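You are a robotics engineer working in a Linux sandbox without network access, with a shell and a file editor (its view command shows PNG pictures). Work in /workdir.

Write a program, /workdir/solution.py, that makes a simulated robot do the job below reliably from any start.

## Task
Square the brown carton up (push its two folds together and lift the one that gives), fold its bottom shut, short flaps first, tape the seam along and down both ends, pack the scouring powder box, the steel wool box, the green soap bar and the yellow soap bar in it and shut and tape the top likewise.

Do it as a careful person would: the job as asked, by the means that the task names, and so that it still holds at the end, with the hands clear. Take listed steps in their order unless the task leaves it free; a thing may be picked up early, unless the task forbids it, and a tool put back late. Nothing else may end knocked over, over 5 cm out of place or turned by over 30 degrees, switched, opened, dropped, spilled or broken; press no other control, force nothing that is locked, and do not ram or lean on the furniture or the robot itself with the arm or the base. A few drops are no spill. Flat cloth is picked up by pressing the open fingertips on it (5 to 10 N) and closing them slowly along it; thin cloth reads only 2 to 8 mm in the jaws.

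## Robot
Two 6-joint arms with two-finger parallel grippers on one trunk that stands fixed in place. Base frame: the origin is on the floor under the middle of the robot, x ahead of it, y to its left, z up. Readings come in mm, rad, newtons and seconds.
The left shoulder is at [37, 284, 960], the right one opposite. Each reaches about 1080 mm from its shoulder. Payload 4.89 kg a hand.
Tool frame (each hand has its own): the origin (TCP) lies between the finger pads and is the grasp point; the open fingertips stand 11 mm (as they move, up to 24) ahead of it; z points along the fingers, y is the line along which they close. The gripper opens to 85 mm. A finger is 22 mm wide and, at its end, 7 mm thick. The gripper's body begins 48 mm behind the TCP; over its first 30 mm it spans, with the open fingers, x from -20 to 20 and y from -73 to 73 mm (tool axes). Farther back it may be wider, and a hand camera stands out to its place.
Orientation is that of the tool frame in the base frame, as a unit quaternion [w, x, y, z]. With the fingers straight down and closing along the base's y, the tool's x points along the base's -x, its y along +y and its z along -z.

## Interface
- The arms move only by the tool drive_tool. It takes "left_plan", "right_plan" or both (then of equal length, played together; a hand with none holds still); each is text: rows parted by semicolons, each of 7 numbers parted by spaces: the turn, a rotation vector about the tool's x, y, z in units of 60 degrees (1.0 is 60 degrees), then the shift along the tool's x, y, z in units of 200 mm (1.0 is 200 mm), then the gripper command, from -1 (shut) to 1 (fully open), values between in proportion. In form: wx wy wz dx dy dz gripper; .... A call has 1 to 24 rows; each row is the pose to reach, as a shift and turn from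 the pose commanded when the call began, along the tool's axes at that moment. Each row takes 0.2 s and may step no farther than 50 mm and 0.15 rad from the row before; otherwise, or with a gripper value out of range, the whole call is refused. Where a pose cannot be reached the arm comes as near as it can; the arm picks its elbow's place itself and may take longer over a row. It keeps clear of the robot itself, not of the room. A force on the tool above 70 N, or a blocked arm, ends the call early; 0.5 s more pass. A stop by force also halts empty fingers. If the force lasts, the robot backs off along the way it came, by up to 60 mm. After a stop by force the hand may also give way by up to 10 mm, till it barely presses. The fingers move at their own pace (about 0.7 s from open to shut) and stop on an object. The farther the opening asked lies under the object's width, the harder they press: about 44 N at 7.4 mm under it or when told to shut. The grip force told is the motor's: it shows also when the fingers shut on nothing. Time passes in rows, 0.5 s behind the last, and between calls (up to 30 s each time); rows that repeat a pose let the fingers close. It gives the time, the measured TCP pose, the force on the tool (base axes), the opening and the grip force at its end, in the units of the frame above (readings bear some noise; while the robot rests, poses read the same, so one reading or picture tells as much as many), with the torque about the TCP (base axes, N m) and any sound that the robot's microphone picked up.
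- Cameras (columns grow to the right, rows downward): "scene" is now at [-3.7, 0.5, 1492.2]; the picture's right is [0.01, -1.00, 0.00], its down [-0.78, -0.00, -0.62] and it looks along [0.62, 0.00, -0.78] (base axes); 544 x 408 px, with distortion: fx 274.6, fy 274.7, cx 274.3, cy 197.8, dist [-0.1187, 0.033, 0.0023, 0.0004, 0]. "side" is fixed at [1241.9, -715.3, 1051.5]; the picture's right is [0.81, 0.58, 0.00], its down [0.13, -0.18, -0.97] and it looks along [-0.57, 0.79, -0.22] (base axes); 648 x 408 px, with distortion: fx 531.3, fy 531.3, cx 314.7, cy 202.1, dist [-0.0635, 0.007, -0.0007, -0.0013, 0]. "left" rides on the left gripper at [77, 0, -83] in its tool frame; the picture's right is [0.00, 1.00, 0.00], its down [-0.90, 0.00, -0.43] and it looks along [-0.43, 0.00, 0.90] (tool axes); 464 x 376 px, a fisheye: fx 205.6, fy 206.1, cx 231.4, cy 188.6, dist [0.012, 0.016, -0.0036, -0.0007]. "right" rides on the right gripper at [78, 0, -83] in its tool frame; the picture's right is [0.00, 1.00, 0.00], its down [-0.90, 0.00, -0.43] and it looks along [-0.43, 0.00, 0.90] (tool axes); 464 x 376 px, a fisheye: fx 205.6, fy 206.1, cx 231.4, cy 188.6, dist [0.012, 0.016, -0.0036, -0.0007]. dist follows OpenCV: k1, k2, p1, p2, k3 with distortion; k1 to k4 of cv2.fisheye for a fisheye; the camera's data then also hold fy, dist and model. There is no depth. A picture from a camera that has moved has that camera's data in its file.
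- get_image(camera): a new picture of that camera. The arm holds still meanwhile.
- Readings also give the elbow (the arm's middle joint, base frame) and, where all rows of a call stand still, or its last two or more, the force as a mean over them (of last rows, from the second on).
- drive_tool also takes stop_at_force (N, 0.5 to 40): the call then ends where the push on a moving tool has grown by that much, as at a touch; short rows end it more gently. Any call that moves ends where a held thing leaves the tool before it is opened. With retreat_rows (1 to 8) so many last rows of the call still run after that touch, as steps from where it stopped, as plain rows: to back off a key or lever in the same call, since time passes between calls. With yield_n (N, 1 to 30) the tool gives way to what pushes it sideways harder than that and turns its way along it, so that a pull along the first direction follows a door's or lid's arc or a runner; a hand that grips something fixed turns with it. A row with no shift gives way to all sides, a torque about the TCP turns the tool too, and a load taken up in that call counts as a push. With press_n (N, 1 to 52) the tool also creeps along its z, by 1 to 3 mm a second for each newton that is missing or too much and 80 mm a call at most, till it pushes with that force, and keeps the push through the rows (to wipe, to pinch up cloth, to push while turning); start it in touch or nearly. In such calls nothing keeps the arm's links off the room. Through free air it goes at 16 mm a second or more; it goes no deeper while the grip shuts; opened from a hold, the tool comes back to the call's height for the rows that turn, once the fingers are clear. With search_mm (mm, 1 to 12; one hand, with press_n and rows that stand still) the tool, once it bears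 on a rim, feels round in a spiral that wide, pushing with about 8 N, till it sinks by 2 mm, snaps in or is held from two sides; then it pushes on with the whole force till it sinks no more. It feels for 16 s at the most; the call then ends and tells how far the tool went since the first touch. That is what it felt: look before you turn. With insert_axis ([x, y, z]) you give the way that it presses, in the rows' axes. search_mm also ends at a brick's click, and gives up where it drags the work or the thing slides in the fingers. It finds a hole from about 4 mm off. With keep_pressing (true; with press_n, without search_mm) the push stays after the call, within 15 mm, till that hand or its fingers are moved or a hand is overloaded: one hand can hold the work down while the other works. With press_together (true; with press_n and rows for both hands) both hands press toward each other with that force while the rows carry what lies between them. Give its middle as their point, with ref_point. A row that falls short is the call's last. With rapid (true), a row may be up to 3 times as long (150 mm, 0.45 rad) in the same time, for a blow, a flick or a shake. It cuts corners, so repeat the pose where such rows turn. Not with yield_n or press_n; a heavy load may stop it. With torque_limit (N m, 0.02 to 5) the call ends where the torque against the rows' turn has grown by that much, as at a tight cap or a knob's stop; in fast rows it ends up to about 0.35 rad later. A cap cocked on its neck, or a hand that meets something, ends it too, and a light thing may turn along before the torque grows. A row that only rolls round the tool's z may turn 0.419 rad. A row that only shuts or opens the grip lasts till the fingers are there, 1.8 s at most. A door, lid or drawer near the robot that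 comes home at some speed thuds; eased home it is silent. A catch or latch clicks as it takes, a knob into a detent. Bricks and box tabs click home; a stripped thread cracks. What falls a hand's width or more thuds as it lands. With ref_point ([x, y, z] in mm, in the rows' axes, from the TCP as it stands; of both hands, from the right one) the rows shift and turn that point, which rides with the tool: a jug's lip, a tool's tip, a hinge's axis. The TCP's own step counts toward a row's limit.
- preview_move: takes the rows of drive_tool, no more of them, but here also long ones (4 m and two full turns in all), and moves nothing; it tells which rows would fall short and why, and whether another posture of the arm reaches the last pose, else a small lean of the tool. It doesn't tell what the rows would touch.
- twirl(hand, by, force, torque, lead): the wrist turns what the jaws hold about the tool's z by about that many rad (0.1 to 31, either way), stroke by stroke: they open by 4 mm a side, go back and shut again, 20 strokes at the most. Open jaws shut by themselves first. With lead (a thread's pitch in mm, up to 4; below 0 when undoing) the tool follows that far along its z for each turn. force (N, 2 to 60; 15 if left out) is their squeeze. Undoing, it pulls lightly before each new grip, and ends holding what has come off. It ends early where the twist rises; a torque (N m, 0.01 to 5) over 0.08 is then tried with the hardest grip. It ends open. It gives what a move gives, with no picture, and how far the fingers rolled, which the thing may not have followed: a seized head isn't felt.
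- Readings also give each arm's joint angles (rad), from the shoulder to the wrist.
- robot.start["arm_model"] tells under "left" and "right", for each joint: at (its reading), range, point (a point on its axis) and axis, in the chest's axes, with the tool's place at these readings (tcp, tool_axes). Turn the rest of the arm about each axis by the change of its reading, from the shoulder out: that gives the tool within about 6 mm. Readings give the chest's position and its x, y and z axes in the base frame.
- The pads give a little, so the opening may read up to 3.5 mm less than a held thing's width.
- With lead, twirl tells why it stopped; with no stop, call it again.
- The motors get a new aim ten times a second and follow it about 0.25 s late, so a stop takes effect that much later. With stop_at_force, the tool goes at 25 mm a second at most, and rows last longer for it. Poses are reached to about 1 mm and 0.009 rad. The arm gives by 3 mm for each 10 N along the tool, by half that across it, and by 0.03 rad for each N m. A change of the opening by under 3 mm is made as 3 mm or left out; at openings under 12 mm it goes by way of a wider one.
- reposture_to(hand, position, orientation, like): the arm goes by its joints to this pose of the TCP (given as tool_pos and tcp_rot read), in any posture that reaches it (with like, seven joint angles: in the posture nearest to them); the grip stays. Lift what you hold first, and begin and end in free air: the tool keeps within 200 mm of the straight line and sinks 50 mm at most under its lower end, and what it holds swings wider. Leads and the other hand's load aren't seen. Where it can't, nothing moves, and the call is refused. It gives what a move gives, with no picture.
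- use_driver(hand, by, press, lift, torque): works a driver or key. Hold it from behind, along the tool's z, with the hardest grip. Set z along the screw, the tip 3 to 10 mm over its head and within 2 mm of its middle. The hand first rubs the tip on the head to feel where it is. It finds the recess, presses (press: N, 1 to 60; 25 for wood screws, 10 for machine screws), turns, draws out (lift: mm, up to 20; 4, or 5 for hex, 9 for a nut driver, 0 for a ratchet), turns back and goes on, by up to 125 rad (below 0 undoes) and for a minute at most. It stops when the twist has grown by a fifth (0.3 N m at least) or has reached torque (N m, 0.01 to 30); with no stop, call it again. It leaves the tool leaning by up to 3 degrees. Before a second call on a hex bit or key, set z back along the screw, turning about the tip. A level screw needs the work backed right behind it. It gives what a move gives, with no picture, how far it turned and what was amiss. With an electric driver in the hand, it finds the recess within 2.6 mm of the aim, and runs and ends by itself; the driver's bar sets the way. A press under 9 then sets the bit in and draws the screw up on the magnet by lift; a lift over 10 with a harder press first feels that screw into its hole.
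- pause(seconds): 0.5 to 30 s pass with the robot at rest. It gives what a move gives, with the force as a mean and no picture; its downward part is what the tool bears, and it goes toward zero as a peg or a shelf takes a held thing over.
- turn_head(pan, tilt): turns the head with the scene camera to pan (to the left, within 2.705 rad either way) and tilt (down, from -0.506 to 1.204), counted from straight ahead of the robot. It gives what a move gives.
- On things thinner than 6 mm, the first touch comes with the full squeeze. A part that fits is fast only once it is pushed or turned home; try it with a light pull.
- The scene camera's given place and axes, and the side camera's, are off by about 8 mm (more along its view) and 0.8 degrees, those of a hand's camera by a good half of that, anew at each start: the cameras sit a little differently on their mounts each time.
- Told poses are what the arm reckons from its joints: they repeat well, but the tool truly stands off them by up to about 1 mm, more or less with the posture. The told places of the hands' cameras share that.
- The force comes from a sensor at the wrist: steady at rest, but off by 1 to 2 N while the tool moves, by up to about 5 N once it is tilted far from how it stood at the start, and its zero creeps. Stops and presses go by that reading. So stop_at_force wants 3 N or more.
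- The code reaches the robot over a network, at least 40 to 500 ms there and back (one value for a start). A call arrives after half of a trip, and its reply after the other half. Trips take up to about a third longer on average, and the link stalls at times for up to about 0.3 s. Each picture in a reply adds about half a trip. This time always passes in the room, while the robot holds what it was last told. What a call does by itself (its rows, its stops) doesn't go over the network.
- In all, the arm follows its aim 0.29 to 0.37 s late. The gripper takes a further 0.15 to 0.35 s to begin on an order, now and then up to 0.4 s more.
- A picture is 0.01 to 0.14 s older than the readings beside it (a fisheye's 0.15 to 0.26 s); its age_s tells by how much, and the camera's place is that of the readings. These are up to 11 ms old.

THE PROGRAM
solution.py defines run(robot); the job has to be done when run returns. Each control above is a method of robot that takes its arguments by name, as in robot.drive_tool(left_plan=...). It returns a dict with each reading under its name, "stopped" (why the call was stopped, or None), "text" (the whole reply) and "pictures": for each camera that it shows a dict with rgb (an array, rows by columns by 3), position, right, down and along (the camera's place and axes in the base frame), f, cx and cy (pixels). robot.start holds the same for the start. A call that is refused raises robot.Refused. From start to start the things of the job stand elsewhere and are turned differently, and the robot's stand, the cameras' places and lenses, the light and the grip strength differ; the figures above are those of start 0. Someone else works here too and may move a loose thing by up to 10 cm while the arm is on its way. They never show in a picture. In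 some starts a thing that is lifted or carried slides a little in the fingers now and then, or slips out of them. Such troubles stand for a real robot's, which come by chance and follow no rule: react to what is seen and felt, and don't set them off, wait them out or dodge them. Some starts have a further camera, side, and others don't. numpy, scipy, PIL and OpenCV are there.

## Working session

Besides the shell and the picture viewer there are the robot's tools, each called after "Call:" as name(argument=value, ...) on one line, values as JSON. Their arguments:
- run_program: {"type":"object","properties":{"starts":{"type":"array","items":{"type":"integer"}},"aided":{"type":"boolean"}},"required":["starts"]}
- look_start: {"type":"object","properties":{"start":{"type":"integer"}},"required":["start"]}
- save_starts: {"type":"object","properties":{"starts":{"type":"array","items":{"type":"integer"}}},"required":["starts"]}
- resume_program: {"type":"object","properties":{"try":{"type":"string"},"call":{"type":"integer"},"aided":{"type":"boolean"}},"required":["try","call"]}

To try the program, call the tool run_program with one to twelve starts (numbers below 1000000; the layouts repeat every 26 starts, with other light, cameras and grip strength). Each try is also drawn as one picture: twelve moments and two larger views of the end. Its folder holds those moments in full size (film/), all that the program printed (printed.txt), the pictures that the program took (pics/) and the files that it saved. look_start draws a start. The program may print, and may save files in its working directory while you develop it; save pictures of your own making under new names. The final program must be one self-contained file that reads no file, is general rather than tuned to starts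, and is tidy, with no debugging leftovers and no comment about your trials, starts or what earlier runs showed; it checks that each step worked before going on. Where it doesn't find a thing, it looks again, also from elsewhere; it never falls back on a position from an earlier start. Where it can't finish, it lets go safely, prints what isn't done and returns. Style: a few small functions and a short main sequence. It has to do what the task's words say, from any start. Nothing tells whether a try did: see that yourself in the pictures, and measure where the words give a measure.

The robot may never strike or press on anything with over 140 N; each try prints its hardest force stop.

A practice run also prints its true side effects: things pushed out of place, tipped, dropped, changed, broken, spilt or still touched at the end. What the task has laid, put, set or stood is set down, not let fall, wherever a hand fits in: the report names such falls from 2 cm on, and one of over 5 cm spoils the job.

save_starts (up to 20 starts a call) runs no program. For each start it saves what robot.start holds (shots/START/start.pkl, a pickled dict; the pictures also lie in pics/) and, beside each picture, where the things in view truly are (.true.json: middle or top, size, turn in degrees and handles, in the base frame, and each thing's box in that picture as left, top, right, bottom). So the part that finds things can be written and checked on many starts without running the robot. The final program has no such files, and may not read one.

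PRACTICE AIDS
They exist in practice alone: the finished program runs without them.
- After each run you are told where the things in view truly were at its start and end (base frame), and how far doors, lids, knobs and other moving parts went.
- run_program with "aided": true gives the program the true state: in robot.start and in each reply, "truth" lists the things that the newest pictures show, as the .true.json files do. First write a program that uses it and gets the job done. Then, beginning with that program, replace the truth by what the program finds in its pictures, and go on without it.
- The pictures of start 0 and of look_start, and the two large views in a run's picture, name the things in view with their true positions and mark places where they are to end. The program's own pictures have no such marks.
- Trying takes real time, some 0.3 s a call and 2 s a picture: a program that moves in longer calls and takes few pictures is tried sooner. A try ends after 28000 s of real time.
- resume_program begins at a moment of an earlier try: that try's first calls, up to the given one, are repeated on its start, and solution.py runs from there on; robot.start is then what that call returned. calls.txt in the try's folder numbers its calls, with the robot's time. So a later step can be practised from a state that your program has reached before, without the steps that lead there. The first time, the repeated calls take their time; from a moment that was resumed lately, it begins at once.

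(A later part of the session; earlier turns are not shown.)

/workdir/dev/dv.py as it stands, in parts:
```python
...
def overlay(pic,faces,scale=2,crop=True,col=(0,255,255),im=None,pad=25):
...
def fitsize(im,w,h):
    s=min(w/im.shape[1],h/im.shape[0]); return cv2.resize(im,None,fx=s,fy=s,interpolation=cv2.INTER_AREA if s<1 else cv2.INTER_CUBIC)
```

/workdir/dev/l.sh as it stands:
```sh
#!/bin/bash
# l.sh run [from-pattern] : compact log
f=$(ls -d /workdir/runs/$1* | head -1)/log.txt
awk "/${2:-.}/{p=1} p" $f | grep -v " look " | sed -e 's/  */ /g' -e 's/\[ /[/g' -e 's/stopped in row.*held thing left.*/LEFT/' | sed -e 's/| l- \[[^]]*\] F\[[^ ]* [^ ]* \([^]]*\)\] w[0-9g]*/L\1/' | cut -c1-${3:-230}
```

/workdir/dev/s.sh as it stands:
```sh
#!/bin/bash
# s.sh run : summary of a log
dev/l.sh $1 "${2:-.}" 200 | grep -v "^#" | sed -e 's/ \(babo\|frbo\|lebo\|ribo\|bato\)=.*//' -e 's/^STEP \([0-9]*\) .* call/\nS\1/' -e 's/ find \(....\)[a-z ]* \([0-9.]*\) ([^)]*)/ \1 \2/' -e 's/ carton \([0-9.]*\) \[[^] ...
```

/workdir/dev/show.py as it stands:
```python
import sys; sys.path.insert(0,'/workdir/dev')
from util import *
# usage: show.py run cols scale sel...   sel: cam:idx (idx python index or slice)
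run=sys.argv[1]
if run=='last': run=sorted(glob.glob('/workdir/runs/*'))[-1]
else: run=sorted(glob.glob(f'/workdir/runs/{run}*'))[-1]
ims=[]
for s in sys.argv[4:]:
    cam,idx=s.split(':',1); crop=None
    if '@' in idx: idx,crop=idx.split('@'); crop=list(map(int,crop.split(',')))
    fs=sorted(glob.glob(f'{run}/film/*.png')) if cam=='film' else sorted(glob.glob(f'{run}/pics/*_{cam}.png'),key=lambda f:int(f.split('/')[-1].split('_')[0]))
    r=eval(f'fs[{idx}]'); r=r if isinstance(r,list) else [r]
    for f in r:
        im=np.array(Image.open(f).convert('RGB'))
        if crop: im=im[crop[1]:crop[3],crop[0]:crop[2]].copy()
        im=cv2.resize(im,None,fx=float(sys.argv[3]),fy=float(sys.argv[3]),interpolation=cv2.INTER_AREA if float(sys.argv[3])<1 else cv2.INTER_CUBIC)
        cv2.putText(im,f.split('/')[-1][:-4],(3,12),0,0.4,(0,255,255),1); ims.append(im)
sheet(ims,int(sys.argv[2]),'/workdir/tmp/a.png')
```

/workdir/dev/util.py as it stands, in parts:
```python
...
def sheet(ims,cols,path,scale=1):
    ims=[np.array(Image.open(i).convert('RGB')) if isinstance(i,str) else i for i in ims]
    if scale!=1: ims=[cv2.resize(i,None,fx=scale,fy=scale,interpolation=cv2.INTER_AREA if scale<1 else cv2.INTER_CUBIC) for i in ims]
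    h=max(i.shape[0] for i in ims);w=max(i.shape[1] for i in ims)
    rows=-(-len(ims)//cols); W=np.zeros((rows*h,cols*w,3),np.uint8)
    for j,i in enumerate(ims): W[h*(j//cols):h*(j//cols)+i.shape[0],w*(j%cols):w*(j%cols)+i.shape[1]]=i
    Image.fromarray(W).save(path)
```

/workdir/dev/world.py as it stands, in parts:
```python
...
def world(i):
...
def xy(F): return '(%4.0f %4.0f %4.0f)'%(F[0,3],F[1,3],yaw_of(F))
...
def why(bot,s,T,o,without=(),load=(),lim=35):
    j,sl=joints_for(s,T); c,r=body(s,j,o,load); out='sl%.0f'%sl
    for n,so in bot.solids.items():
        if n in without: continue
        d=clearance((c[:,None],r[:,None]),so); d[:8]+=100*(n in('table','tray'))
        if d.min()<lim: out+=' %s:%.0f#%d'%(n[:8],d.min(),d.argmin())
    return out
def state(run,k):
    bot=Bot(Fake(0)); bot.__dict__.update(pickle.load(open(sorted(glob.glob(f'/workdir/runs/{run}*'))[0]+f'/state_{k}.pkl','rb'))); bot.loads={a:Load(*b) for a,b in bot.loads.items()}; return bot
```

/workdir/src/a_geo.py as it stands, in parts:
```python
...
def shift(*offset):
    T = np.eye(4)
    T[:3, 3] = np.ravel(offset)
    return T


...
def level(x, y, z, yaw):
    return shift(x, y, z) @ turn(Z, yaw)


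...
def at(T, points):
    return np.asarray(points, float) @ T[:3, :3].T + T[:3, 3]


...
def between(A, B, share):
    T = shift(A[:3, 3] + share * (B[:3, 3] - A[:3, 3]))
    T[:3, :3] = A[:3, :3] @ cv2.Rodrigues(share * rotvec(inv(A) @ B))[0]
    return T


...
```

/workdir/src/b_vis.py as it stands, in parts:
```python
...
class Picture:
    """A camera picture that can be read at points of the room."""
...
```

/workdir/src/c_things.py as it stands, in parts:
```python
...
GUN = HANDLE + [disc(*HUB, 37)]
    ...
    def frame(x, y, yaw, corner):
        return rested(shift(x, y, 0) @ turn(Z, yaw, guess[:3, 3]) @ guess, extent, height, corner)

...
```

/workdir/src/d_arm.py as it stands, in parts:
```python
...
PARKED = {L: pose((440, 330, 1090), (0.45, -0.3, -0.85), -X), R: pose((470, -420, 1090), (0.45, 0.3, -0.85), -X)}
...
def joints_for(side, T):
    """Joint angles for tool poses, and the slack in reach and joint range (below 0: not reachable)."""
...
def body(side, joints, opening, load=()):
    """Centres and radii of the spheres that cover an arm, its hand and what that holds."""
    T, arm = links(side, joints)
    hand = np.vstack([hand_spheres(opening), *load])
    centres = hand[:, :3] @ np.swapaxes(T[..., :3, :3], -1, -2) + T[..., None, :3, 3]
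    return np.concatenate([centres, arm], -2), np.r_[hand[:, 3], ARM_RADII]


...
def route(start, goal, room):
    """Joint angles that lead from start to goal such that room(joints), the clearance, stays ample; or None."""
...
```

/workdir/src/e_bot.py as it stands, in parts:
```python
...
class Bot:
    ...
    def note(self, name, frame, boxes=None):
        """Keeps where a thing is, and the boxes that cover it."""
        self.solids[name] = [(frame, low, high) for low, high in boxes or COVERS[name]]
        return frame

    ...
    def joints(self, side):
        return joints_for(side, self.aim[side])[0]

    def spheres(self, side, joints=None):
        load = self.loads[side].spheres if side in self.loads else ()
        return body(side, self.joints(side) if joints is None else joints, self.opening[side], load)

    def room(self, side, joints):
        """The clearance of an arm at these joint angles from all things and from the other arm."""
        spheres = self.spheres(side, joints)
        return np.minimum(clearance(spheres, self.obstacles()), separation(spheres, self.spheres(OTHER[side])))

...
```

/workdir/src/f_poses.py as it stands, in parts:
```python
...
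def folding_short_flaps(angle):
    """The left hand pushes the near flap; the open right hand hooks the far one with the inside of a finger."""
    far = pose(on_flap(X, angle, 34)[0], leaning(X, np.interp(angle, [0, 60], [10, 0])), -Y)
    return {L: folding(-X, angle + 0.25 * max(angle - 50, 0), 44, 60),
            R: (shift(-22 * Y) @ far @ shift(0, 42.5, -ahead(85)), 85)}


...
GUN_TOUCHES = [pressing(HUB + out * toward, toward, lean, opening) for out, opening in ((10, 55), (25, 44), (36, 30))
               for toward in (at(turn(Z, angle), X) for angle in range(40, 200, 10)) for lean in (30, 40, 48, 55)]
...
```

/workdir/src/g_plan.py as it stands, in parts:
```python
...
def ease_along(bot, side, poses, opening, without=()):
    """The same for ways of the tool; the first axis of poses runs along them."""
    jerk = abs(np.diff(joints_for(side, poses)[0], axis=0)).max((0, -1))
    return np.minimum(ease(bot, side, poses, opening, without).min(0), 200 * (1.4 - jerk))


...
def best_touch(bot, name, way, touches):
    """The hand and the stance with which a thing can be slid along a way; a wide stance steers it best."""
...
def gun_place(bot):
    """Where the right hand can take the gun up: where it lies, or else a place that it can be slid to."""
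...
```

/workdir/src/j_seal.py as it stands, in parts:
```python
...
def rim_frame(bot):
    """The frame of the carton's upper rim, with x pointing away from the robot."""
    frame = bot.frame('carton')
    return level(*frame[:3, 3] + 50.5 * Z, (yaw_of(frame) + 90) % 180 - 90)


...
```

Call:
run_program(starts=[6,1,34], aided=true)

```text
start 6: the program ran to its end; ended at 385 s after 140 calls; force stops 0; side effects: none; picture: runs/053_start6/film.png
truly, at the start (base frame, mm): brown carton middle [711.0, -17.0, 743.0], turned -1.0 degrees; scouring powder box middle [423.0, 109.0, 765.0], turned -4.0 degrees; brown carton inside top [710.0, -62.0, 820.0], turned -1.0 degrees; steel wool box middle [523.0, 104.0, 764.0], turned 0.0 degrees; green soap bar middle [417.0, -15.0, 761.0], turned -1.0 degrees; yellow soap bar middle [517.0, -20.0, 761.0], turned -6.0 degrees; brown carton left bottom flap middle [674.0, -101.0, 750.0], turned to 0.0 degrees (shut 90.0, open 0.0); brown carton front bottom flap middle [709.0, -106.0, 743.0], turned to 0.0 degrees (shut 90.0, open 0.0); checked towel middle [542.0, 427.0, 767.0], its own corners [[455.0, 474.0, 743.0], [550.0, 416.0, 742.0], [641.0, 377.0, 743.0], [522.0, 514.0, 743.0]], 23% lying open; carton leaflet middle [904.0, 352.0, 874.0], turned -7.0 degrees; brown carton left top flap middle [678.0, 69.0, 750.0], turned to 0.0 degrees (shut 90.0, open 0.0); brown carton front top flap middle [713.0, 72.0, 743.0], turned to 0.0 degrees (shut 90.0, open 0.0); brown carton back bottom flap middle [859.0, -109.0, 753.0], turned to 0.0 degrees (shut 90.0, open 0.0); brown carton left wall middle [676.0, -16.0, 750.0], turned to 2.0 degrees (shut 90.0, open 0.0); brown carton right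 bottom flap middle [894.0, -106.0, 746.0], turned to -0.0 degrees (shut 90.0, open 0.0); blue tray middle [470.0, 44.0, 748.0], turned -3.0 degrees
truly, at the end (base frame, mm): brown carton middle [716.0, -71.0, 868.0], turned -24.0 degrees; scouring powder box middle [423.0, 109.0, 765.0], turned -4.0 degrees; brown carton inside top [748.0, -1.0, 913.0], turned -24.0 degrees; steel wool box middle [523.0, 104.0, 764.0], turned 0.0 degrees; green soap bar middle [417.0, -15.0, 761.0], turned -1.0 degrees; yellow soap bar middle [517.0, -20.0, 761.0], turned -6.0 degrees; brown carton left bottom flap middle [647.0, 44.0, 953.0], turned to 0.0 degrees (shut 90.0, open 0.0); brown carton left wall middle [647.0, 44.0, 868.0], turned to 88.9 degrees (shut 90.0, open 0.0); brown carton back bottom flap middle [782.0, 68.0, 957.0], turned to 0.4 degrees (shut 90.0, open 0.0); brown carton front bottom flap middle [716.0, -71.0, 957.0], turned to 0.0 degrees (shut 90.0, open 0.0); brown carton back wall middle [782.0, 68.0, 868.0], turned to 91.1 degrees (shut 90.0, open 0.0); brown carton left top flap middle [647.0, 44.0, 783.0], turned to 0.0 degrees (shut 90.0, open 0.0); brown carton right bottom flap middle [852.0, -48.0, 953.0], turned to -1.3 degrees (shut 90.0, open 0.0); brown carton back top flap middle [781.0, 67.0, 779.0], turned to 1.1 degrees (shut 90.0, open 0.0); brown carton front top flap middle [717.0, -71.0, 779.0], turned to 0.7 degrees (shut 90.0, open 0.0); brown carton right wall middle [851.0, -47.0, 868.0], turned to 88.9 degrees (shut 90.0, open 0.0)
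truly, parts that move: brown carton left bottom flap turns from 90 (shut) to 0 (open) degrees: 0 at the start, 0 to 0 on the way, 0 at the end; brown carton front bottom flap turns from 90 (shut) to 0 (open) degrees: 0 at the start, 0 to 0.7 on the way, 0 at the end; brown carton left top flap turns from 90 (shut) to 0 (open) degrees: 0 at the start, 0 to 0 on the way, 0 at the end; brown carton front top flap turns from 90 (shut) to 0 (open) degrees: 0 at the start, 0 to 0.8 on the way, 0.7 at the end; brown carton back bottom flap turns from 90 (shut) to 0 (open) degrees: 0 at the start, 0 to 0.5 on the way, 0.4 at the end; brown carton left wall turns from 90 (shut) to 0 (open) degrees: 2 at the start, 2 to 135 on the way, 88.9 at the end; brown carton right bottom flap turns from 90 (shut) to 0 (open) degrees: -0 at the start, -1.3 to -0 on the way, -1.3 at the end; brown carton back top flap turns from 90 (shut) to 0 (open) degrees: 0 at the start, 0 to 1.1 on the way, 1.1 at the end
   RETRY 102 bring_gun_in_reach there is no free way for the left arm
   RETRY 116 fold_flaps there is no free way for the right arm
   RETRY 124 fold_flaps there is no free way for the right arm
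   RETRY 132 fold_flaps there is no free way for the right arm
   RETRY 140 fold_flaps there is no free way for the right arm
FAILED step 6 fold the bottom flaps call 140 there is no free way for the right arm bot.travel(side, shift(up * Z) @ frame @ T, opening)

start 1: the program ran to its end; ended at 1257 s after 531 calls; force stops 0; side effects: none; picture: runs/053_start1/film.png
truly, at the start (base frame, mm): brown carton middle [791.0, -155.0, 735.0], turned -42.0 degrees; scouring powder box middle [678.0, 153.0, 757.0], turned -48.0 degrees; brown carton inside top [761.0, -188.0, 812.0], turned -42.0 degrees; steel wool box middle [746.0, 80.0, 756.0], turned -44.0 degrees; green soap bar middle [587.0, 68.0, 753.0], turned -45.0 degrees; yellow soap bar middle [656.0, -5.0, 753.0], turned -50.0 degrees; blue tray middle [667.0, 74.0, 740.0], turned -47.0 degrees; brown carton front bottom flap middle [731.0, -221.0, 735.0], turned to 0.0 degrees (shut 90.0, open 0.0); brown carton left bottom flap middle [708.0, -194.0, 742.0], turned to 0.0 degrees (shut 90.0, open 0.0); brown carton back bottom flap middle [843.0, -321.0, 744.0], turned to 0.0 degrees (shut 90.0, open 0.0); brown carton right bottom flap middle [872.0, -342.0, 738.0], turned to -0.0 degrees (shut 90.0, open 0.0); checked towel middle [949.0, 312.0, 759.0], its own corners [[906.0, 402.0, 734.0], [949.0, 298.0, 734.0], [998.0, 213.0, 734.0], [984.0, 394.0, 734.0]], 23% lying open; brown carton left wall middle [765.0, -131.0, 742.0], turned to 2.0 degrees (shut 90.0, open 0.0); brown carton back wall middle [902.0, -255.0, 744.0], turned to 178.0 degrees (shut 90.0, open 0.0); brown carton right wall middle [929.0, -279.0, 738.0], turned to 2.0 degrees (shut 90.0, open 0.0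); brown carton left top flap middle [822.0, -68.0, 742.0], turned to 0.0 degrees (shut 90.0, open 0.0)
truly, at the end (base frame, mm): brown carton middle [747.0, -254.0, 786.0], turned 156.0 degrees; scouring powder box middle [826.0, -207.0, 760.0], turned -114.0 degrees; brown carton inside top [778.0, -184.0, 741.0], turned 156.0 degrees; steel wool box middle [819.0, -204.0, 797.0], turned -114.0 degrees; green soap bar middle [726.0, -161.0, 756.0], turned 65.0 degrees; yellow soap bar middle [731.0, -163.0, 786.0], turned -114.0 degrees; brown carton front top flap middle [762.0, -220.0, 837.0], turned to 90.1 degrees (shut 90.0, open 0.0); brown carton right top flap middle [709.0, -152.0, 833.0], turned to 89.9 degrees (shut 90.0, open 0.0)
truly, parts that move: brown carton front bottom flap turns from 90 (shut) to 0 (open) degrees: 0 at the start, 0 to 90.3 on the way, 90 at the end; brown carton left bottom flap turns from 90 (shut) to 0 (open) degrees: 0 at the start, 0 to 101.9 on the way, 89.7 at the end; brown carton back bottom flap turns from 90 (shut) to 0 (open) degrees: 0 at the start, 0 to 90.3 on the way, 90 at the end; brown carton right bottom flap turns from 90 (shut) to 0 (open) degrees: -0 at the start, -0.2 to 91.5 on the way, 89.7 at the end; brown carton left wall turns from 90 (shut) to 0 (open) degrees: 2 at the start, 2 to 135 on the way, 87.7 at the end; brown carton back wall turns from 90 (shut) to 0 (open) degrees: 178 at the start, 45 to 178 on the way, 92.3 at the end; brown carton right wall turns from 90 (shut) to 0 (open) degrees: 2 at the start, 2 to 135 on the way, 87.7 at the end; brown carton left top flap turns from 90 (shut) to 0 (open) degrees: 0 at the start, 0 to 94.2 on the way, 89.9 at the end
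   RETRY 401 tape_seam the roller does not bear on the carton
   RETRY 432 tape_seam the roller does not bear on the carton
ALL DONE t=1257

start 34: the program ran to its end; ended at 330 s after 135 calls; force stops 0; side effects: none; picture: runs/053_start34/film.png
truly, at the start (base frame, mm): brown carton middle [707.0, 99.0, 750.0], turned -9.0 degrees; scouring powder box middle [354.0, 205.0, 771.0], turned 2.0 degrees; brown carton inside top [701.0, 54.0, 826.0], turned -9.0 degrees; steel wool box middle [454.0, 211.0, 770.0], turned 6.0 degrees; green soap bar middle [361.0, 82.0, 767.0], turned 5.0 degrees; yellow soap bar middle [461.0, 87.0, 767.0], turned 0.0 degrees; checked towel middle [439.0, 519.0, 773.0], its own corners [[345.0, 552.0, 749.0], [449.0, 509.0, 749.0], [544.0, 485.0, 749.0], [405.0, 601.0, 749.0]], 23% lying open; blue tray middle [407.0, 146.0, 754.0], turned 3.0 degrees; brown carton left top flap middle [685.0, 188.0, 756.0], turned to 0.0 degrees (shut 90.0, open 0.0); brown carton front top flap middle [721.0, 186.0, 750.0], turned to 0.0 degrees (shut 90.0, open 0.0); brown carton left wall middle [673.0, 104.0, 756.0], turned to 2.0 degrees (shut 90.0, open 0.0); brown carton left bottom flap middle [660.0, 20.0, 756.0], turned to 0.0 degrees (shut 90.0, open 0.0); carton leaflet middle [817.0, 464.0, 880.0], turned 4.0 degrees; brown carton front bottom flap middle [694.0, 11.0, 750.0], turned to 0.0 degrees (shut 90.0, open 0.0)
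truly, at the end (base frame, mm): brown carton middle [678.0, 14.0, 874.0], turned -24.0 degrees; scouring powder box middle [354.0, 205.0, 771.0], turned 2.0 degrees; brown carton inside top [710.0, 84.0, 919.0], turned -24.0 degrees; steel wool box middle [454.0, 211.0, 770.0], turned 6.0 degrees; green soap bar middle [361.0, 82.0, 767.0], turned 5.0 degrees; yellow soap bar middle [461.0, 87.0, 767.0], turned 0.0 degrees; brown carton left bottom flap middle [610.0, 129.0, 959.0], turned to 0.0 degrees (shut 90.0, open 0.0); brown carton left wall middle [610.0, 129.0, 874.0], turned to 88.3 degrees (shut 90.0, open 0.0); brown carton front bottom flap middle [678.0, 14.0, 963.0], turned to 0.0 degrees (shut 90.0, open 0.0); brown carton back bottom flap middle [745.0, 152.0, 963.0], turned to 0.4 degrees (shut 90.0, open 0.0); brown carton back wall middle [745.0, 152.0, 874.0], turned to 91.7 degrees (shut 90.0, open 0.0); brown carton left top flap middle [610.0, 129.0, 789.0], turned to 0.0 degrees (shut 90.0, open 0.0); brown carton right bottom flap middle [814.0, 37.0, 959.0], turned to 0.0 degrees (shut 90.0, open 0.0); brown carton front top flap middle [679.0, 15.0, 785.0], turned to 1.0 degrees (shut 90.0, open 0.0); brown carton back top flap middle [744.0, 152.0, 785.0], turned to 1.6 degrees (shut 90.0, open 0.0); brown carton right wall middle [814.0, 38.0, 874.0], turned to 88.3 degrees (shut 90.0, open 0.0)
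truly, parts that move: brown carton left top flap turns from 90 (shut) to 0 (open) degrees: 0 at the start, 0 to 0 on the way, 0 at the end; brown carton front top flap turns from 90 (shut) to 0 (open) degrees: 0 at the start, 0 to 1.3 on the way, 1 at the end; brown carton left wall turns from 90 (shut) to 0 (open) degrees: 2 at the start, 2 to 135 on the way, 88.3 at the end; brown carton left bottom flap turns from 90 (shut) to 0 (open) degrees: 0 at the start, 0 to 0 on the way, 0 at the end; brown carton front bottom flap turns from 90 (shut) to 0 (open) degrees: 0 at the start, 0 to 0 on the way, 0 at the end; brown carton back top flap turns from 90 (shut) to 0 (open) degrees: 0 at the start, 0 to 1.6 on the way, 1.6 at the end; brown carton back wall turns from 90 (shut) to 0 (open) degrees: 178 at the start, 45 to 178 on the way, 91.7 at the end; brown carton back bottom flap turns from 90 (shut) to 0 (open) degrees: 0 at the start, 0 to 0.5 on the way, 0.4 at the end
   RETRY 111 fold_flaps there is no free way for the right arm
   RETRY 119 fold_flaps there is no free way for the right arm
   RETRY 127 fold_flaps there is no free way for the right arm
   RETRY 135 fold_flaps there is no free way for the right arm
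FAILED step 6 fold the bottom flaps call 135 there is no free way for the right arm bot.travel(side, shift(up * Z) @ frame @ T, opening)
```

```bash
cd /workdir && dev/s.sh 053_start6; dev/s.sh 053_start34; dev/s.sh 053_start1;  dev/l.sh 053_start1 "STEP 18" 170 | sed -e 's/ t=[0-9]*//' | sed -n '14,42p' | cut -c1-80
```

```text
 tray 0.73 e(-5 -5 -0.4); flat 0.54 e(-4 -7 -0.2); find gun 0.82 (1108 0 81.3); scou 0.73 e(-4 -2 -0.5); stee 0.59 e(-3 -7 -0.6); gree 0.68 e(-4 -6 0.1); yell 0.77 e(-3 -9 1.0); tray 0.69 e(-6 -7 -0.2); flat 0.55 e(-5 -4 -0.9); find gun 0.82 (1102 2 80.2); scou 0.73 e(-4 -2 -0.4); stee 0.60 e(-4 -6 -3.1); gree 0.65 e(-4 -8 0.4); yell 0.77 e(-4 -7 0.3); tray 0.88 e(-2 1 -0.9); scou 0.93 e(1 1 -1.0); stee 0.42 e(-3 -2 1.5); gree 0.56 e(1 -7 -0.3); yell 0.75 e(-2 -1 -1.5); stee 0.43 e(-3 -1 1.4); gree 0.51 e(1 -5 0.4); stee 0.48 e(-2 -2 1.3)
S1 18 t=44; flat 0.61 e(1 -3 0.3); flat 0.64 e(3 -0 -0.2); flat 0.63 e(1 -2 0.3)
S2 35 t=83; find gun 0.69 (1110 11 80.8) e(1 7 -0.2); find gun 0.56 (1108 -39 109.4) e(4 8 -2.6)
S3 44 t=102; flat 0.61 e(1 -2 0.2); C0.51 26.7 30.8 e [4 0 -3]; C0.23 -5.5 90.9 e [-12 21 -70]; C0.46 71.4 90.9 e [-7 22 -2]; C0.56 92.1 90.9 e [-1 -1 2]; C0.58 95.8 90.9 e [-0 -2 1] 
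S4 76 t=208; C0.56 92.0 90.9 e [-1 -1 2]; hug 17 squeeze 8.8; C0.63 88.4 89.8 e [3 -1 1]; hug 29 squeeze 8.6; C0.56 89.4 88.9 e [4 1 1] 
S5 100 t=309; find gun 0.61 (1108 -39 109.7); RETRY 102 bring_gun_in_reach there is no free way for the left arm; find gun 0.58 (1108 -40 110.3); find gun 0.60 (1078 -68 100.1) e(3 8 -2.9)
S6 111 t=337; C0.56 88.7 88.9 e [4 0 1]; RETRY 116 fold_flaps there is no free way for the right arm; C0.56 88.6 88.9 e [4 0 1]; RETRY 124 fold_flaps there is no free way for the right arm; C0.55 88.5 88.9 e [4 1 1]; RETRY 132 fold_flaps there is no free way for the right arm; C0.54 89.2 88.9 e [4 1 1]; RETRY 140 fold_flaps there is no free way for the right arm;FAILED step 6 fold the bottom flaps call 140 there is no free way for the right arm bot.travel(side, shift(up * Z) @ frame @ T, opening);
 tray 0.37 e(-11 -15 0.9); flat 0.64 e(5 -3 -1.8); find gun 0.83 (1052 172 99.6); scou 0.77 e(3 -10 -2.6); stee 0.70 e(5 -7 1.2); gree 0.60 e(3 -15 -0.5); yell 0.63 e(1 -9 -0.3); tray 0.44 e(-16 -5 1.1); flat 0.66 e(0 -2 -1.5); find gun 0.83 (1039 170 100.6); scou 0.67 e(-5 -11 -12.5); stee 0.69 e(4 -4 1.8); gree 0.53 e(-15 -14 2.9); yell 0.41 e(-12 -12 -6.4); tray 0.47 e(2 -4 -0.2); scou 0.86 e(3 -3 -0.0); stee 0.88 e(1 -2 -0.7); gree 0.74 e(0 -4 0.2); yell 0.62 e(2 -14 -0.5)
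S1 14 t=39; flat 0.73 e(5 -4 0.5); flat 0.81 e(4 0 -0.5); flat 0.70 e(5 0 -0.4)
S2 32 t=72; find gun 0.64 (1069 189 97.7) e(-0 3 0.7); find gun 0.63 (973 139 81.6) e(-1 1 0.6)
S3 41 t=86; flat 0.70 e(4 -0 -0.1); C0.72 30.1 30.0 e [1 2 1]; C0.31 -4.8 90.6 e [-16 30 -72]; C0.32 47.0 90.6 e [1 1 -19]; C0.76 91.4 90.6 e [0 -2 1] 
S4 73 t=185; C0.77 91.6 90.6 e [1 -2 1]; hug 25 squeeze 6.7; C0.68 87.4 88.9 e [1 -3 1]; C0.68 87.0 88.9 e [1 -2 1]; hug 38 squeeze 6.1; C0.71 84.3 88.3 e [5 -2 1] 
S5 97 t=278; find gun 0.63 (973 139 82.2) e(-0 1 1.2); find gun 0.67 (968 47 51.8) e(0 1 0.8)
S6 106 t=294; C0.69 85.2 88.3 e [4 -2 1]; RETRY 111 fold_flaps there is no free way for the right arm; C0.71 83.8 88.3 e [0 -0 1]; RETRY 119 fold_flaps there is no free way for the right arm; C0.69 89.5 88.3 e [-1 1 1]; RETRY 127 fold_flaps there is no free way for the right arm; C0.71 85.0 88.3 e [5 -2 1]; RETRY 135 fold_flaps there is no free way for the right arm;FAILED step 6 fold the bottom flaps call 135 there is no free way for the right arm bot.travel(side, shift(up * Z) @ frame @ T, opening);
 tray 0.47; flat 0.69 e(-4 -9 0.5); find gun 0.78 (1125 -341 39.1); scou 0.48 e(-28 -23 2.2); stee 0.63 e(-15 -9 -10.4); gree 0.70 e(-7 -4 -3.3); yell 0.54 e(-13 -18 -8.6); tray 0.61; flat 0.70; find gun 0.79 (1132 -345 39.0); scou 0.46 e(-25 -7 -20.5); stee 0.60 e(-16 -14 4.2); gree 0.77 e(-1 -3 2.4); yell 0.50 e(-16 -15 -5.5); tray 0.63 e(-1 -1 -0.7); scou 0.77 e(2 2 -0.3); stee 0.75 e(1 -2 -0.2); gree 0.88 e(0 -2 1.0); yell 0.89 e(1 -3 1.4)
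S1 14 t=35; flat 0.69 e(1 -2 0.3); flat 0.76 e(3 -1 0.2); flat 0.77 e(3 -1 0.1)
S2 30 t=69; find gun 0.66 (1153 -357 38.4) e(1 2 0.4); find gun 0.78 (1072 -423 15.7) e(0 1 0.7)
S3 39 t=84; flat 0.77 e(2 -2 0.0); C0.74 28.6 30.3 e [1 -3 -1]; C0.31 25.6 90.3 e [27 -6 -42]; C0.65 75.8 90.3 e [6 16 -1]; C0.79 89.6 90.3 e [0 -0 1] 
S4 71 t=175; C0.78 90.8 90.3 e [-0 -1 1]; hug 14 squeeze 7.6; C0.74 88.8 88.4 e [-1 -2 1]; hug 23 squeeze 7.0; C0.76 86.7 89.3 e [3 -4 0]; hug 15 squeeze 8.4; C0.75 87.7 88.9 e [2 -2 0] 
S5 105 t=293; find gun 0.70 (1072 -424 15.2) e(-0 0 0.2)
S6 107 t=298; C0.75 87.4 88.9 e [0 -1 0] 
S7 127 t=351; C0.79 86.6 87.7 e [4 -1 0]
S8 138 t=377; find gun 0.70 (1070 -424 15.2) e(-1 1 0.2); find gun 0.77 (1071 -423 15.3) e(-1 1 0.3); in hand 0.59135276 [1 2 2.2]; rolled rr depth 20.1; rolled rr depth 1.0; rolled rrrrr depth 3.1; rolled rrr depth -1.3; cut rrrsnap
S9 195 t=477
S10 201 t=498; C0.77 87.4 87.7 e [3 -4 0]; hug 11 squeeze 7.7; C0.75 92.4 87.7 e [-3 -2 4]; hug 7 squeeze 9.7; C0.81 86.7 87.7 e [-2 -2 0]; hug 22 squeeze 6.2; C0.72 89.0 87.7 e [1 -0 -3]; C0.73 90.4 87.7 e [1 -1 -3]
S11 236 t=626; scou 0.80 e(1 -1 -0.6); grasp right (0, 15, 180, 0) 8; scou 0.73 e(1 -2 0.3); grasp right (0, 15, 180, 0) 8; C0.82 85.8 87.7 e [1 -2 -3]; set at 2.0; packed 0.74
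S12 255 t=671; stee 0.74 e(1 -2 -0.6); grasp right (6, 10, 180, 0) 6; stee 0.69 e(2 -1 0.2); grasp right (0, 10, 180, 0) 5; C0.68 86.1 87.7 e [-1 -1 -3]; set at -1.1; packed 0.81
S13 274 t=717; gree 0.85 e(1 -3 -0.9); grasp right (18, 5, 180, 180) 6; gree 0.73 e(1 -1 0.5); grasp right (18, 5, 180, 180) 6; C0.67 84.7 87.7 e [-1 -1 -3]; set at 4.5; packed 0.43
S14 293 t=764; yell 0.84 e(0 -0 0.4); grasp right (-18, -25, 180, 0) 4; yell 0.93 e(0 -2 0.3); grasp right (-18, -25, 180, 0) 4; C0.63 84.4 87.7 e [3 -4 -3]; set at 3.6; packed 0.60
S15 311 t=811; find gun 0.70 (1075 -424 15.3) e(-1 1 0.3)
S16 313 t=817; C0.69 86.2 87.7 e [2 -5 -3]
S17 333 t=872; C0.58 88.7 87.7 e [5 -1 0]
S18 343 t=896; find gun 0.71 (1076 -424 15.3); find gun 0.77 (1074 -423 15.7) e(-1 1 0.7); in hand 0.5506209 [1.7 0.1 4.9]; rolled rrr depth 16.0; rolled rrr depth 1.9; rolled rrrrr depth 3.5; RETRY 401 tape_seam the roller does not bear on the carton; find gun 0.71 (1076 -422 15.7); find gun 0.77 (1077 -422 15.9) e(-1 1 0.9); in hand 0.59873825 [1 0.1 1.5]; RETRY 432 tape_seam the roller does not bear on the carton; find gun 0.69 (1077 -422 16.3) e(-2 1 0.3); find gun 0.78 (1077 -421 16.5) e(-1 1 0.5); in hand 0.6139142 [0.5 1 1.1]; rolled rrr depth 26.0; rolled rrr depth 2.4; rolled rrrrr depth 4.4; rolled rrr depth 19.3; cut rrrsnap, r, snap, r, snap, r, snap, rsnap
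S19 515 t=1216
S20 521 t=1237; find gun 0.69 (1079 -421 16.6) e(-2 1 0.6); gun from home 97 22; find gun 0.62 (1133 -375 28.4) e(-3 2 0.4); gun from home 27 10
S21 530 t=1252;ALL DONE t=1257;
#356 L15.1 | r4 [928 -246 977] F[0.4 2.1 -2.9] w22g36 
#357 L15.2 | r3 [924 -244 977] F[0.5 2.1 -3.3] w22g36 
#358 L15.1 | r3 [919 -241 977] F[0.7 1.9 -2.9] w22g36 
#359 L15.  | r3 [915 -240 978] F[2.2 1.1 -2.8] w22g36 
#360 L15.4 | r3 [912 -239 977] F[4.1 0.3 -3.6] w22g36 
#361 L15.2 | r3 [910 -238 977] F[4.1 0.5 -2.5] w22g36 rip
#362 L15.4 | r3 [910 -238 977] F[4.8 0.1 -3.1] w22g36 
#363 L15.2 | r4 [909 -238 989] F[4.6 0.5 -3.8] w22g36 rip
#364 L15.3 | r3 [908 -237 990] F[5.5 0.3 -3.9] w22g36 
#365 L15.1 | r4 [908 -238 1001] F[5.5 0.5 -4. ] w22g36 
#366 L15.2 | r4 [908 -237 1012] F[5.3 0.1 -4.1] w22g36 rip
 rolled ripriprip depth 16.0
#367 L14.7 | r7 [912 -238 1041] F[0.5 2.1 -3.6] w22g36 
#368 L15.3 | r5 [890 -229 1044] F[0.7 2. -2.9] w22g36 
#369 L15.1 | r3 [890 -229 1039] F[0.3 2.1 -3. ] w22g35 
#370 L14.8 | r3 [890 -229 1037] F[0.6 1.9 -0.9] w22g36 
#371 L14.6 | r3 [890 -230 1036] F[1.2 1.7 4.2] w22g36 rip
#372 L14.5 | r4 [869 -220 1037] F[1.4 1.6 5.2] w22g36 rip
#373 L14.1 | r4 [850 -212 1037] F[1.7 1.1 7.8] w22g36 rip
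 rolled ripriprip depth 1.9
#374 | l1 [702 -149 876] F[0.3 1.1 -0.3] w75 LEFT
#375 | l1 [701 -149 877] F[0.1 0.9 -0.4] w75 
#376 | l12 [794 -111 913] F[0.6 -0.7 0.5] w61 
#377 | l7 [791 -117 859] F[-2.1 3.2 13.3] w61g5 
#378 L13.2 | r4 [849 -213 1044] F[0.5 2.1 -3.4] w22g36 
#379 L13.8 | r3 [849 -212 1039] F[0.4 2.3 -3.2] w22g35 
#380 L13.1 | r3 [849 -213 1037] F[0.6 2.3 -0.4] w22g36 
#381 L13.2 | r3 [849 -213 1037] F[1.3 1.9 4.1] w22g36 
#382 L13.2 | r7 [795 -190 1039] F[1.8 1.8 4.2] w22g35 rip
```

```bash
cd /workdir && dev/l.sh 053_start1 "#386" 170 | sed -e 's/ t=[0-9]*//' | sed -n '1,50p' | cut -c1-74 | grep -v find;  dev/l.sh 053_start1 "STEP 8" 170 | sed -e 's/ t=[0-9]*//' | sed -n '14,27p;46,56p' | cut -c1-74; python3 dev/show.py 053_start1 2 1.6 film:8:12@200,100,520,300
```

```text
#386 L13.3 | r7 [583 -99 1011] F[1.8 1.4 2.9] w22g35 rip
#387 L13.1 | r3 [582 -99 1011] F[1.6 1.8 4.4] w22g36 
 rolled ripripripriprip depth 3.5
#388 L13.6 | r7 [511 -68 958] F[1.6 1.9 -3.4] w22g36 
#389 L13.6 | r5 [499 -62 935] F[1.5 2.2 -3.8] w22g36 
#390 L13.6 | r3 [503 -64 934] F[-0.2 2.9 -3.6] w22g36 
#391 L13.4 | r3 [504 -65 934] F[-3.3 4.2 -3.2] w22g36 rip
#392 L13.4 | r4 [504 -64 923] F[-3.3 3.6 -3. ] w22g36 rip
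#393 L13.6 | r4 [505 -65 911] F[-2.3 3.7 -4. ] w22g36 
#394 | r3 [507 -66 910] F[0.5 2.4 -4. ] w22g36 LEFT
#395 | r1 [507 -66 914] F[-1.4 3.1 -4.1] w22g36 
#396 | r3 [509 -66 913] F[-1.2 2.9 -3.6] w22g36 
#397 | r3 [511 -67 913] F[-0.4 2.9 -4.1] w22g36 
#398 | r3 [514 -68 913] F[-0.6 2.9 -3.8] w22g36 
#399 | r3 [516 -69 913] F[-1.5 2.8 -3.7] w22g36 
#400 | r3 [518 -70 914] F[-1.1 3.1 -4.1] w22g36 
#401 | r3 [520 -70 913] F[-1.4 3. -3.6] w22g36 
 RETRY 401 tape_seam the roller does not bear on the carton
#402 | r1 [500 -85 920] F[1.5 1.8 -4.2] w22g36 
#403 | r2 [500 -85 965] F[1.1 2.4 -3.9] w22g36 
#404 | r24 [951 -272 1004] F[1.8 1.2 -4.4] w22g36 snap
#405 | r24 [1042 -422 836] F[0.7 1.1 -3.9] w22g36 
#406 | r5 [1039 -453 805] F[0.4 1.2 -3.7] w22g36 
#407 | r2 [1040 -453 765] F[1.8 1.2 0.6] w22g36 touch 
#408 | r3 [1040 -453 765] F[0.7 0.8 0.4] w47 
#409 | r2 [1040 -452 824] F[0.7 1. -0.1] w47 
#410 | r24 [1037 -404 945] F[0.9 0.9 0.1] w85 
#412 | r24 [1041 -451 813] F[0.7 0.8 0.8] w50 
#414 | r1 [1042 -451 808] F[0.5 0.9 0.5] w50 
#415 | r2 [1042 -451 762] F[0.5 0.8 0.4] w50 
#416 | r3 [1042 -451 763] F[1.2 0.9 0.5] w22g35 
#417 | r6 [1041 -451 812] F[0.5 0.9 -4.3] w22g35 
#418 | l1 [791 -117 890] F[1.1 -0.8 0.5] w60 
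#419 | l12 [705 -142 908] F[0.5 0.7 -0.5] w75 
#420 | l7 [701 -148 854] F[-2.2 2.7 13.6] w77g6 
#421 L14.  | r24 [1000 -322 1002] F[0.6 1.7 -3.4] w22g36 
#422 L13.6 | r5 [942 -249 974] F[0.5 1.9 -2.8] w22g36 
 in hand 0.59873825 [1. 0.1 1.5]
#424 L13.8 | r4 [930 -244 976] F[3.3 0.9 -3. ] w22g35 
#425 L13.8 | r3 [926 -242 976] F[5.8 -0.1 -3.6] w22g36 rip
#426 L13.9 | r3 [924 -241 976] F[6.9 -0.5 -3.1] w22g36 
#427 L14.1 | r3 [921 -240 976] F[7.1 -0.5 -3.8] w23g36 
#428 L13.7 | r3 [920 -239 976] F[7.5 -0.5 -2.8] w23g35 
#429 L13.9 | r3 [918 -239 976] F[7.4 -0.3 -2.3] w23g36 
#430 L14.  | r3 [916 -238 977] F[8.1 -0.8 -2.4] w23g36 
#431 L13.9 | r3 [915 -238 976] F[8. -0.7 -3.4] w23g36 
#432 L14.1 | r3 [914 -238 977] F[8.6 -0.3 -3.2] w24g36 
 RETRY 432 tape_seam the roller does not bear on the carton
#151 L14.3 | r4 [936 -208 1049] F[0.5 2.1 -2.9] w22g36 
#152 L14.5 | r3 [930 -207 1049] F[1. 2.1 -3.2] w22g36 
#153 L14.4 | r3 [926 -206 1049] F[0.8 2. -3.1] w22g36 
#154 L14.4 | r3 [921 -205 1049] F[1.1 1.9 -3.2] w22g36 
#155 L14.4 | r3 [917 -204 1050] F[3.4 1.4 -2.5] w22g36 
#156 L14.7 | r3 [914 -203 1050] F[4.5 0.9 -2.7] w22g36 
#157 L14.8 | r3 [914 -204 1050] F[5.3 1. -2.5] w22g37 
#158 L14.5 | r4 [913 -203 1061] F[4.3 1.3 -3.1] w22g36 rip
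#159 L14.7 | r3 [912 -203 1062] F[5.7 0.8 -2.6] w22g36 
#160 L15.2 | r4 [912 -203 1073] F[4.6 0.6 -3.2] w22g36 rip
#161 L14.8 | r3 [910 -203 1074] F[5.8 0.7 -2.8] w22g36 
#162 L14.8 | r4 [910 -203 1086] F[5.1 0.8 -3.5] w22g35 
 rolled riprip depth 20.1
#163 L14.1 | r7 [918 -204 1113] F[0.9 2.1 -3.2] w22g36 rip
#181 L14.9 | r3 [681 -144 1106] F[1.7 2.4 4. ] w22g36 
#182 L14.7 | r7 [626 -129 1097] F[2. 1.8 5. ] w22g36 rip
#183 L14.9 | r7 [571 -116 1084] F[1.9 2.1 3.1] w22g36 rip
#184 L14.6 | r3 [571 -116 1084] F[0.4 2.2 5.5] w22g36 
 rolled ripripripriprip depth 3.1
#185 L14.7 | r7 [495 -96 1033] F[-0.9 2.5 -1.6] w22g36 rip
#186 L14.9 | r5 [483 -93 1008] F[1.5 1.8 -3.4] w22g36 
#187 L14.7 | r3 [486 -94 1008] F[-2.5 3.8 -3.2] w22g36 rip
#188 L14.7 | r3 [488 -94 1009] F[-3.6 3.4 -2.7] w22g36 
#189 L14.6 | r4 [488 -94 997] F[-3.4 3.7 -2.8] w22g36 rip
#190 L14.7 | r4 [488 -94 984] F[-3.3 3.9 -3.1] w22g36 
```

View /workdir/tmp/a.png

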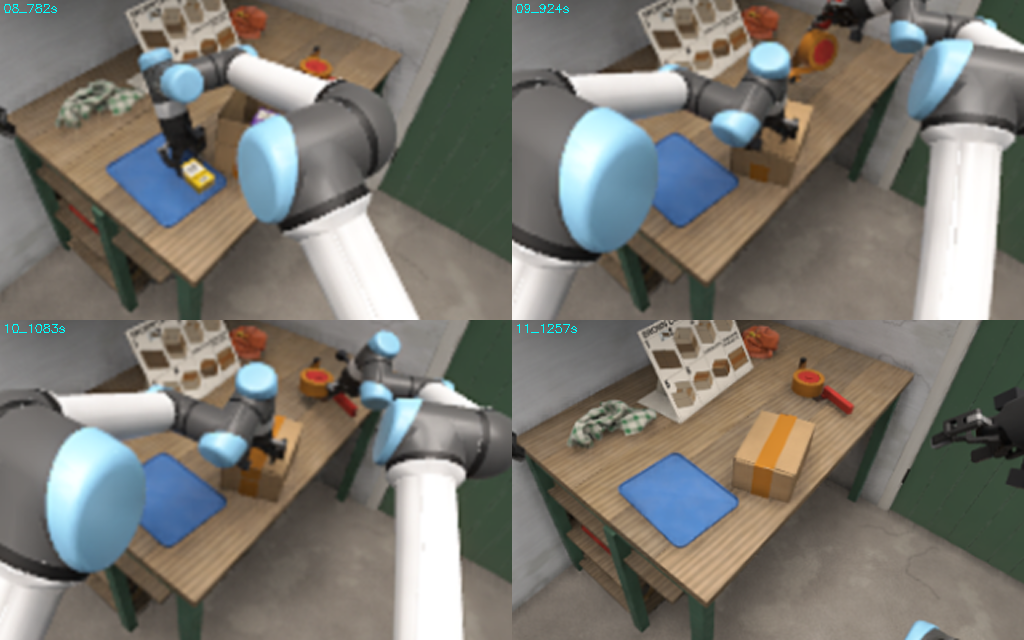

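```bash
cd /workdir && dev/l.sh 053_start1 "STEP 10" 170 | grep "carton 0" | cut -c1-120 | sed -n '1,8p'; dev/l.sh 053_start34 "STEP 6" 100 | head -8; dev/l.sh 053_start6 "STEP 5" 100 | head -18; cat > tmp/t4.py <<'E'
exec(open('/workdir/dev/world.py').read())
def log(*a,**k): pass
def sepwhy(a,b):
    d=norm(a[0][:,None]-b[0][None],axis=-1)-a[1][:,None]-b[1]; i,j=np.unravel_index(d.argmin(),d.shape); return '%.0f(#%d,#%d)'%(d.min(),i,j)
for run in ('053_start34','053_start6','053_start1'):
    bot=state(run,6); rim=rim_frame(bot); print(run,xy(rim))
    for a in (-25,0,30,60,97):
        b=folding_short_flaps(a); sp={s:body(s,joints_for(s,rim@T)[0],o) for s,(T,o) in b.items()}
        print(a,sepwhy(sp[L],sp[R]),[why(bot,s,rim@T,o,['carton']) for s,(T,o) in b.items()])
    b=folding_short_flaps(-25)
    for s in (L,R): bot.aim[s]=shift(65*Z)@rim@b[s][0]; bot.opening[s]=b[s][1]; print(bot.joints(s),why(bot,s,bot.aim[s],b[s][1]))
    print(sepwhy(bot.spheres(L),bot.spheres(R)), joints_for(R,PARKED[R]))
    p=route(joints_for(R,PARKED[R])[0],bot.joints(R),lambda j:bot.room(R,j)); print(p is not None)
E
python3 tmp/t4.py
```

```text
 carton 0.77 [759. -169. 860.] corner 87.4 87.7 e [3. -4. 0.] babo=90 frbo=90 lebo=90 ribo=90
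 carton 0.75 [784. -180. 851.] corner 92.4 87.7 e [-3. -2. 4.] babo=90 frbo=90 lebo=90 ribo=90
 carton 0.81 [879. -241. 786.] corner 86.7 87.7 e [-2. -2. 0.] babo=90 frbo=90 ribo=90
 carton 0.72 [761. -169. 786.] corner 89.0 87.7 e [1. -0. -3.] babo=90 frbo=90 ribo=90
 carton 0.73 [761. -170. 786.] corner 90.4 87.7 e [1. -1. -3.] babo=90 frbo=90 ribo=90
 carton 0.82 [761. -170. 786.] corner 85.8 87.7 e [1. -2. -3.] babo=90 frbo=90 lebo=90
 carton 0.68 [759. -170. 786.] corner 86.1 87.7 e [-1. -1. -3.] babo=90 frbo=90 lebo=90
 carton 0.67 [759. -170. 786.] corner 84.7 87.7 e [-1. -1. -3.] babo=90 frbo=90 ribo=90
STEP 6 fold the bottom flaps call 106 t=294
#107 t=298 | l9 [604 139 1154] F[1.1 -0.8 0.5] w85 
#109 t=299 | r1 [579 -24 1128] F[0.2 0. -1.2] w85 
 carton 0.69 [716. 81. 875.] corner 85.2 88.3 e [4. -2. 1.] 
#111 t=302 | l3 [578 144 1036] F[0. -0.1 0.3] w60 
 RETRY 111 fold_flaps there is no free way for the right arm
#112 t=304 | l3 [578 144 1036] F[-0.1 -0.3 0.4] w68 
#113 t=305 | l1 [564 151 1056] F[0.2 -0.4 0.3] w68 
STEP 5 bring the tape gun in reach call 100 t=309
#101 t=314 | l9 [958 170 1034] F[-0.6 0.4 1. ] w85 
 find gun 0.61 (1108 -39 109.7) 
 RETRY 102 bring_gun_in_reach there is no free way for the left arm
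#103 t=318 | l3 [910 92 1038] F[-0.1 0. 1. ] w85 
 find gun 0.58 (1108 -40 110.3) 
#105 t=327 | r15 [1054 -49 834] F[-2.3 1.7 3.1] w30 
#106 t=329 | r1 [1054 -49 817] F[-2.7 1.8 2.9] w30 touch 
#107 t=330 | r1 [1053 -50 817] F[-4.7 0.8 10.5] w30 
#108 t=334 | r13 [911 -148 812] F[-3.2 2.5 2.4] w30 
#109 t=335 | r1 [912 -148 832] F[-3.1 2. 2.1] w30 
#110 t=337 | l3 [956 169 1035] F[-0.2 -0.3 0.9] w85 
 find gun 0.60 (1078 -68 100.1) e(3 8 -2.9)
STEP 6 fold the bottom flaps call 111 t=337
#112 t=340 | l9 [644 65 1148] F[0.1 -0.1 0.5] w85 
#114 t=347 | r13 [604 -92 1121] F[-1.9 0.4 2.6] w85 
 carton 0.56 [753. -1. 869.] corner 88.7 88.9 e [4. 0. 1.] 
#116 t=351 | l3 [615 65 1029] F[-0.7 0. 0.6] w60 
053_start34 ( 717   81  -25)
-25 167(#3,#6) ['sl123', 'sl6']
0 134(#3,#6) ['sl135', 'sl13']
30 84(#3,#6) ['sl150', 'sl38']
60 48(#3,#6) ['sl158', 'sl63']
97 41(#3,#4) ['sl158', 'sl72']
[ 0.2   0.03  2.1   2.73  1.44 -0.2 ] sl140 carton:28#3
[ 0.35  1.17  0.    1.05  1.45 -0.79] sl-17 carton:8#1
155(#3,#6) (array([-0.68, -0.51,  2.22,  1.9 ,  1.03, -0.55]), np.float64(98.65581107526624))
True
053_start6 ( 753   -1  -26)
-25 167(#3,#6) ['sl162', 'sl14']
0 134(#3,#6) ['sl175', 'sl21']
30 84(#3,#6) ['sl191', 'sl49']
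60 48(#3,#6) ['sl200', 'sl77']
97 41(#3,#4) ['sl201', 'sl86']
[ 0.33  0.21  1.91  2.73  1.5  -0.1 ] sl177 carton:32#3
[ 0.25  1.17  0.    1.04  1.46 -0.87] sl-9 carton:15#1
161(#3,#6) (array([-0.68, -0.51,  2.22,  1.9 ,  1.03, -0.55]), np.float64(98.65581107526624))
True
053_start1 ( 773 -168  -15)
-25 52(#15,#19) ['sl186', 'sl28']
0 66(#15,#19) ['sl188', 'sl39']
30 84(#3,#6) ['sl186', 'sl77']
60 48(#3,#6) ['sl172', 'sl114']
97 41(#3,#4) ['sl171', 'sl125']
[0.67 0.53 1.46 2.56 1.81 0.35] sl186 carton:31#3
[ 0.08  1.05  0.25  1.13  1.51 -1.24] sl5 carton:20#1
54(#15,#19) (array([-0.68, -0.51,  2.22,  1.9 ,  1.03, -0.55]), np.float64(98.65581107526624))
True
```

```bash
cd /workdir && dev/l.sh 053_start6 "STEP 2" 100 | head -10; cat > tmp/t5.py <<'E'
exec(open('/workdir/dev/world.py').read())
def log(*a,**k): pass
P=[(o,a,l) for o in (10,25,36) for a in range(40,200,10) for l in (30,40,48,55)]
for k,g in ((2,(1110,11,80.8)),(5,(1108,-39,109.7)),(6,(1078,-68,100))):
    bot=state('053_start6',k); bot.note('gun',level(g[0],g[1],bot.table,g[2])); goal=gun_place(bot); print(k,xy(goal))
    way=[between(bot.frame('gun'),goal,s) for s in np.linspace(0,1,5)]
    poses,op=map(np.array,zip(*GUN_TOUCHES))
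    for s in (L,R):
        m=ease_along(bot,s,np.array(way)[:,None]@poses,60,['gun']).reshape(3,-1)
        print('  ',s,[(P[i*m.shape[1]+r.argmax()],round(r.max())) for i,r in enumerate(m)])
    s,(T,o)=best_touch(bot,'gun',way,GUN_TOUCHES); print('  ',s,o,[why(bot,s,w@T,o,['gun']) for w in way[::2]])
ims=[]
for f,g in (('037_left',(1110,11,80.8)),('044_left',(1108,-39,109.4)),('111_left',(1078,-68,100.1))):
    r=pickle.load(open(f'runs/053_start6/look_{f}.pkl','rb')); p=Picture(r['pictures']['left'],bot.corrections[L]); G=level(g[0],g[1],bot.table,g[2])
    ims.append(fitsize(overlay(p,[at(G,f) for f in GUN],4,pad=60),420,420))
sheet(ims,3,'/workdir/tmp/a.png')
E
ls runs/053_start6 | grep look_04; python3 tmp/t5.py
```

```text
STEP 2 draw the tape gun nearer call 35 t=83
#36 t=87 | l12 [976 114 997] F[-0.8 -0.6 0.4] w85 
 find gun 0.69 (1110 11 80.8) e(1 7 -0.2)
#38 t=92 | l5 [1055 57 835] F[0. -0.5 1.4] w30 
#39 t=94 | l1 [1055 57 818] F[0.2 -0.8 2.1] w30 touch 
#40 t=95 | l1 [1055 57 818] F[-2.4 0.2 8. ] w30 
#41 t=98 | l13 [998 -75 814] F[-0.3 -0.3 0.5] w30 
#42 t=99 | l1 [998 -75 834] F[-0.4 -0.2 0.5] w30 
#43 t=102 | l6 [983 122 995] F[-0.2 -0.3 0.8] w85 
 find gun 0.56 (1108 -39 109.4) e(4 8 -2.6)
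look_044_left.pkl
look_046_right.pkl
2 (1028 -139   56)
   left [((10, 90, 55), -16), ((25, 90, 55), -1), ((36, 90, 55), 7)]
   right [((10, 130, 55), -46), ((25, 130, 55), -30), ((36, 130, 55), -17)]
   left 30 ['sl14 table:33#16 leaflet:21#28', 'sl22 table:33#16 flat car:32#16', 'sl18 table:33#16 flat car:21#16']
5 ( 975 -128   69)
   left [((10, 40, 55), -16), ((25, 40, 48), -7), ((36, 40, 48), -4)]
   right [((10, 120, 55), -37), ((25, 130, 55), -30), ((36, 130, 55), -21)]
   left 30 ['sl9 leaflet:13#28 carton:10#30', 'sl26 leaflet:-3#28 carton:25#30', 'sl20 leaflet:6#28 carton:6#12']
6 ( 977 -150   79)
   left [((10, 40, 55), -31), ((25, 40, 55), -27), ((36, 40, 55), -26)]
   right [((10, 130, 55), 4), ((25, 130, 55), 15), ((36, 130, 48), 17)]
   right 44 ['sl19 table:32#16', 'sl89 table:32#16', 'sl153 table:32#16 carton:23#8']
```

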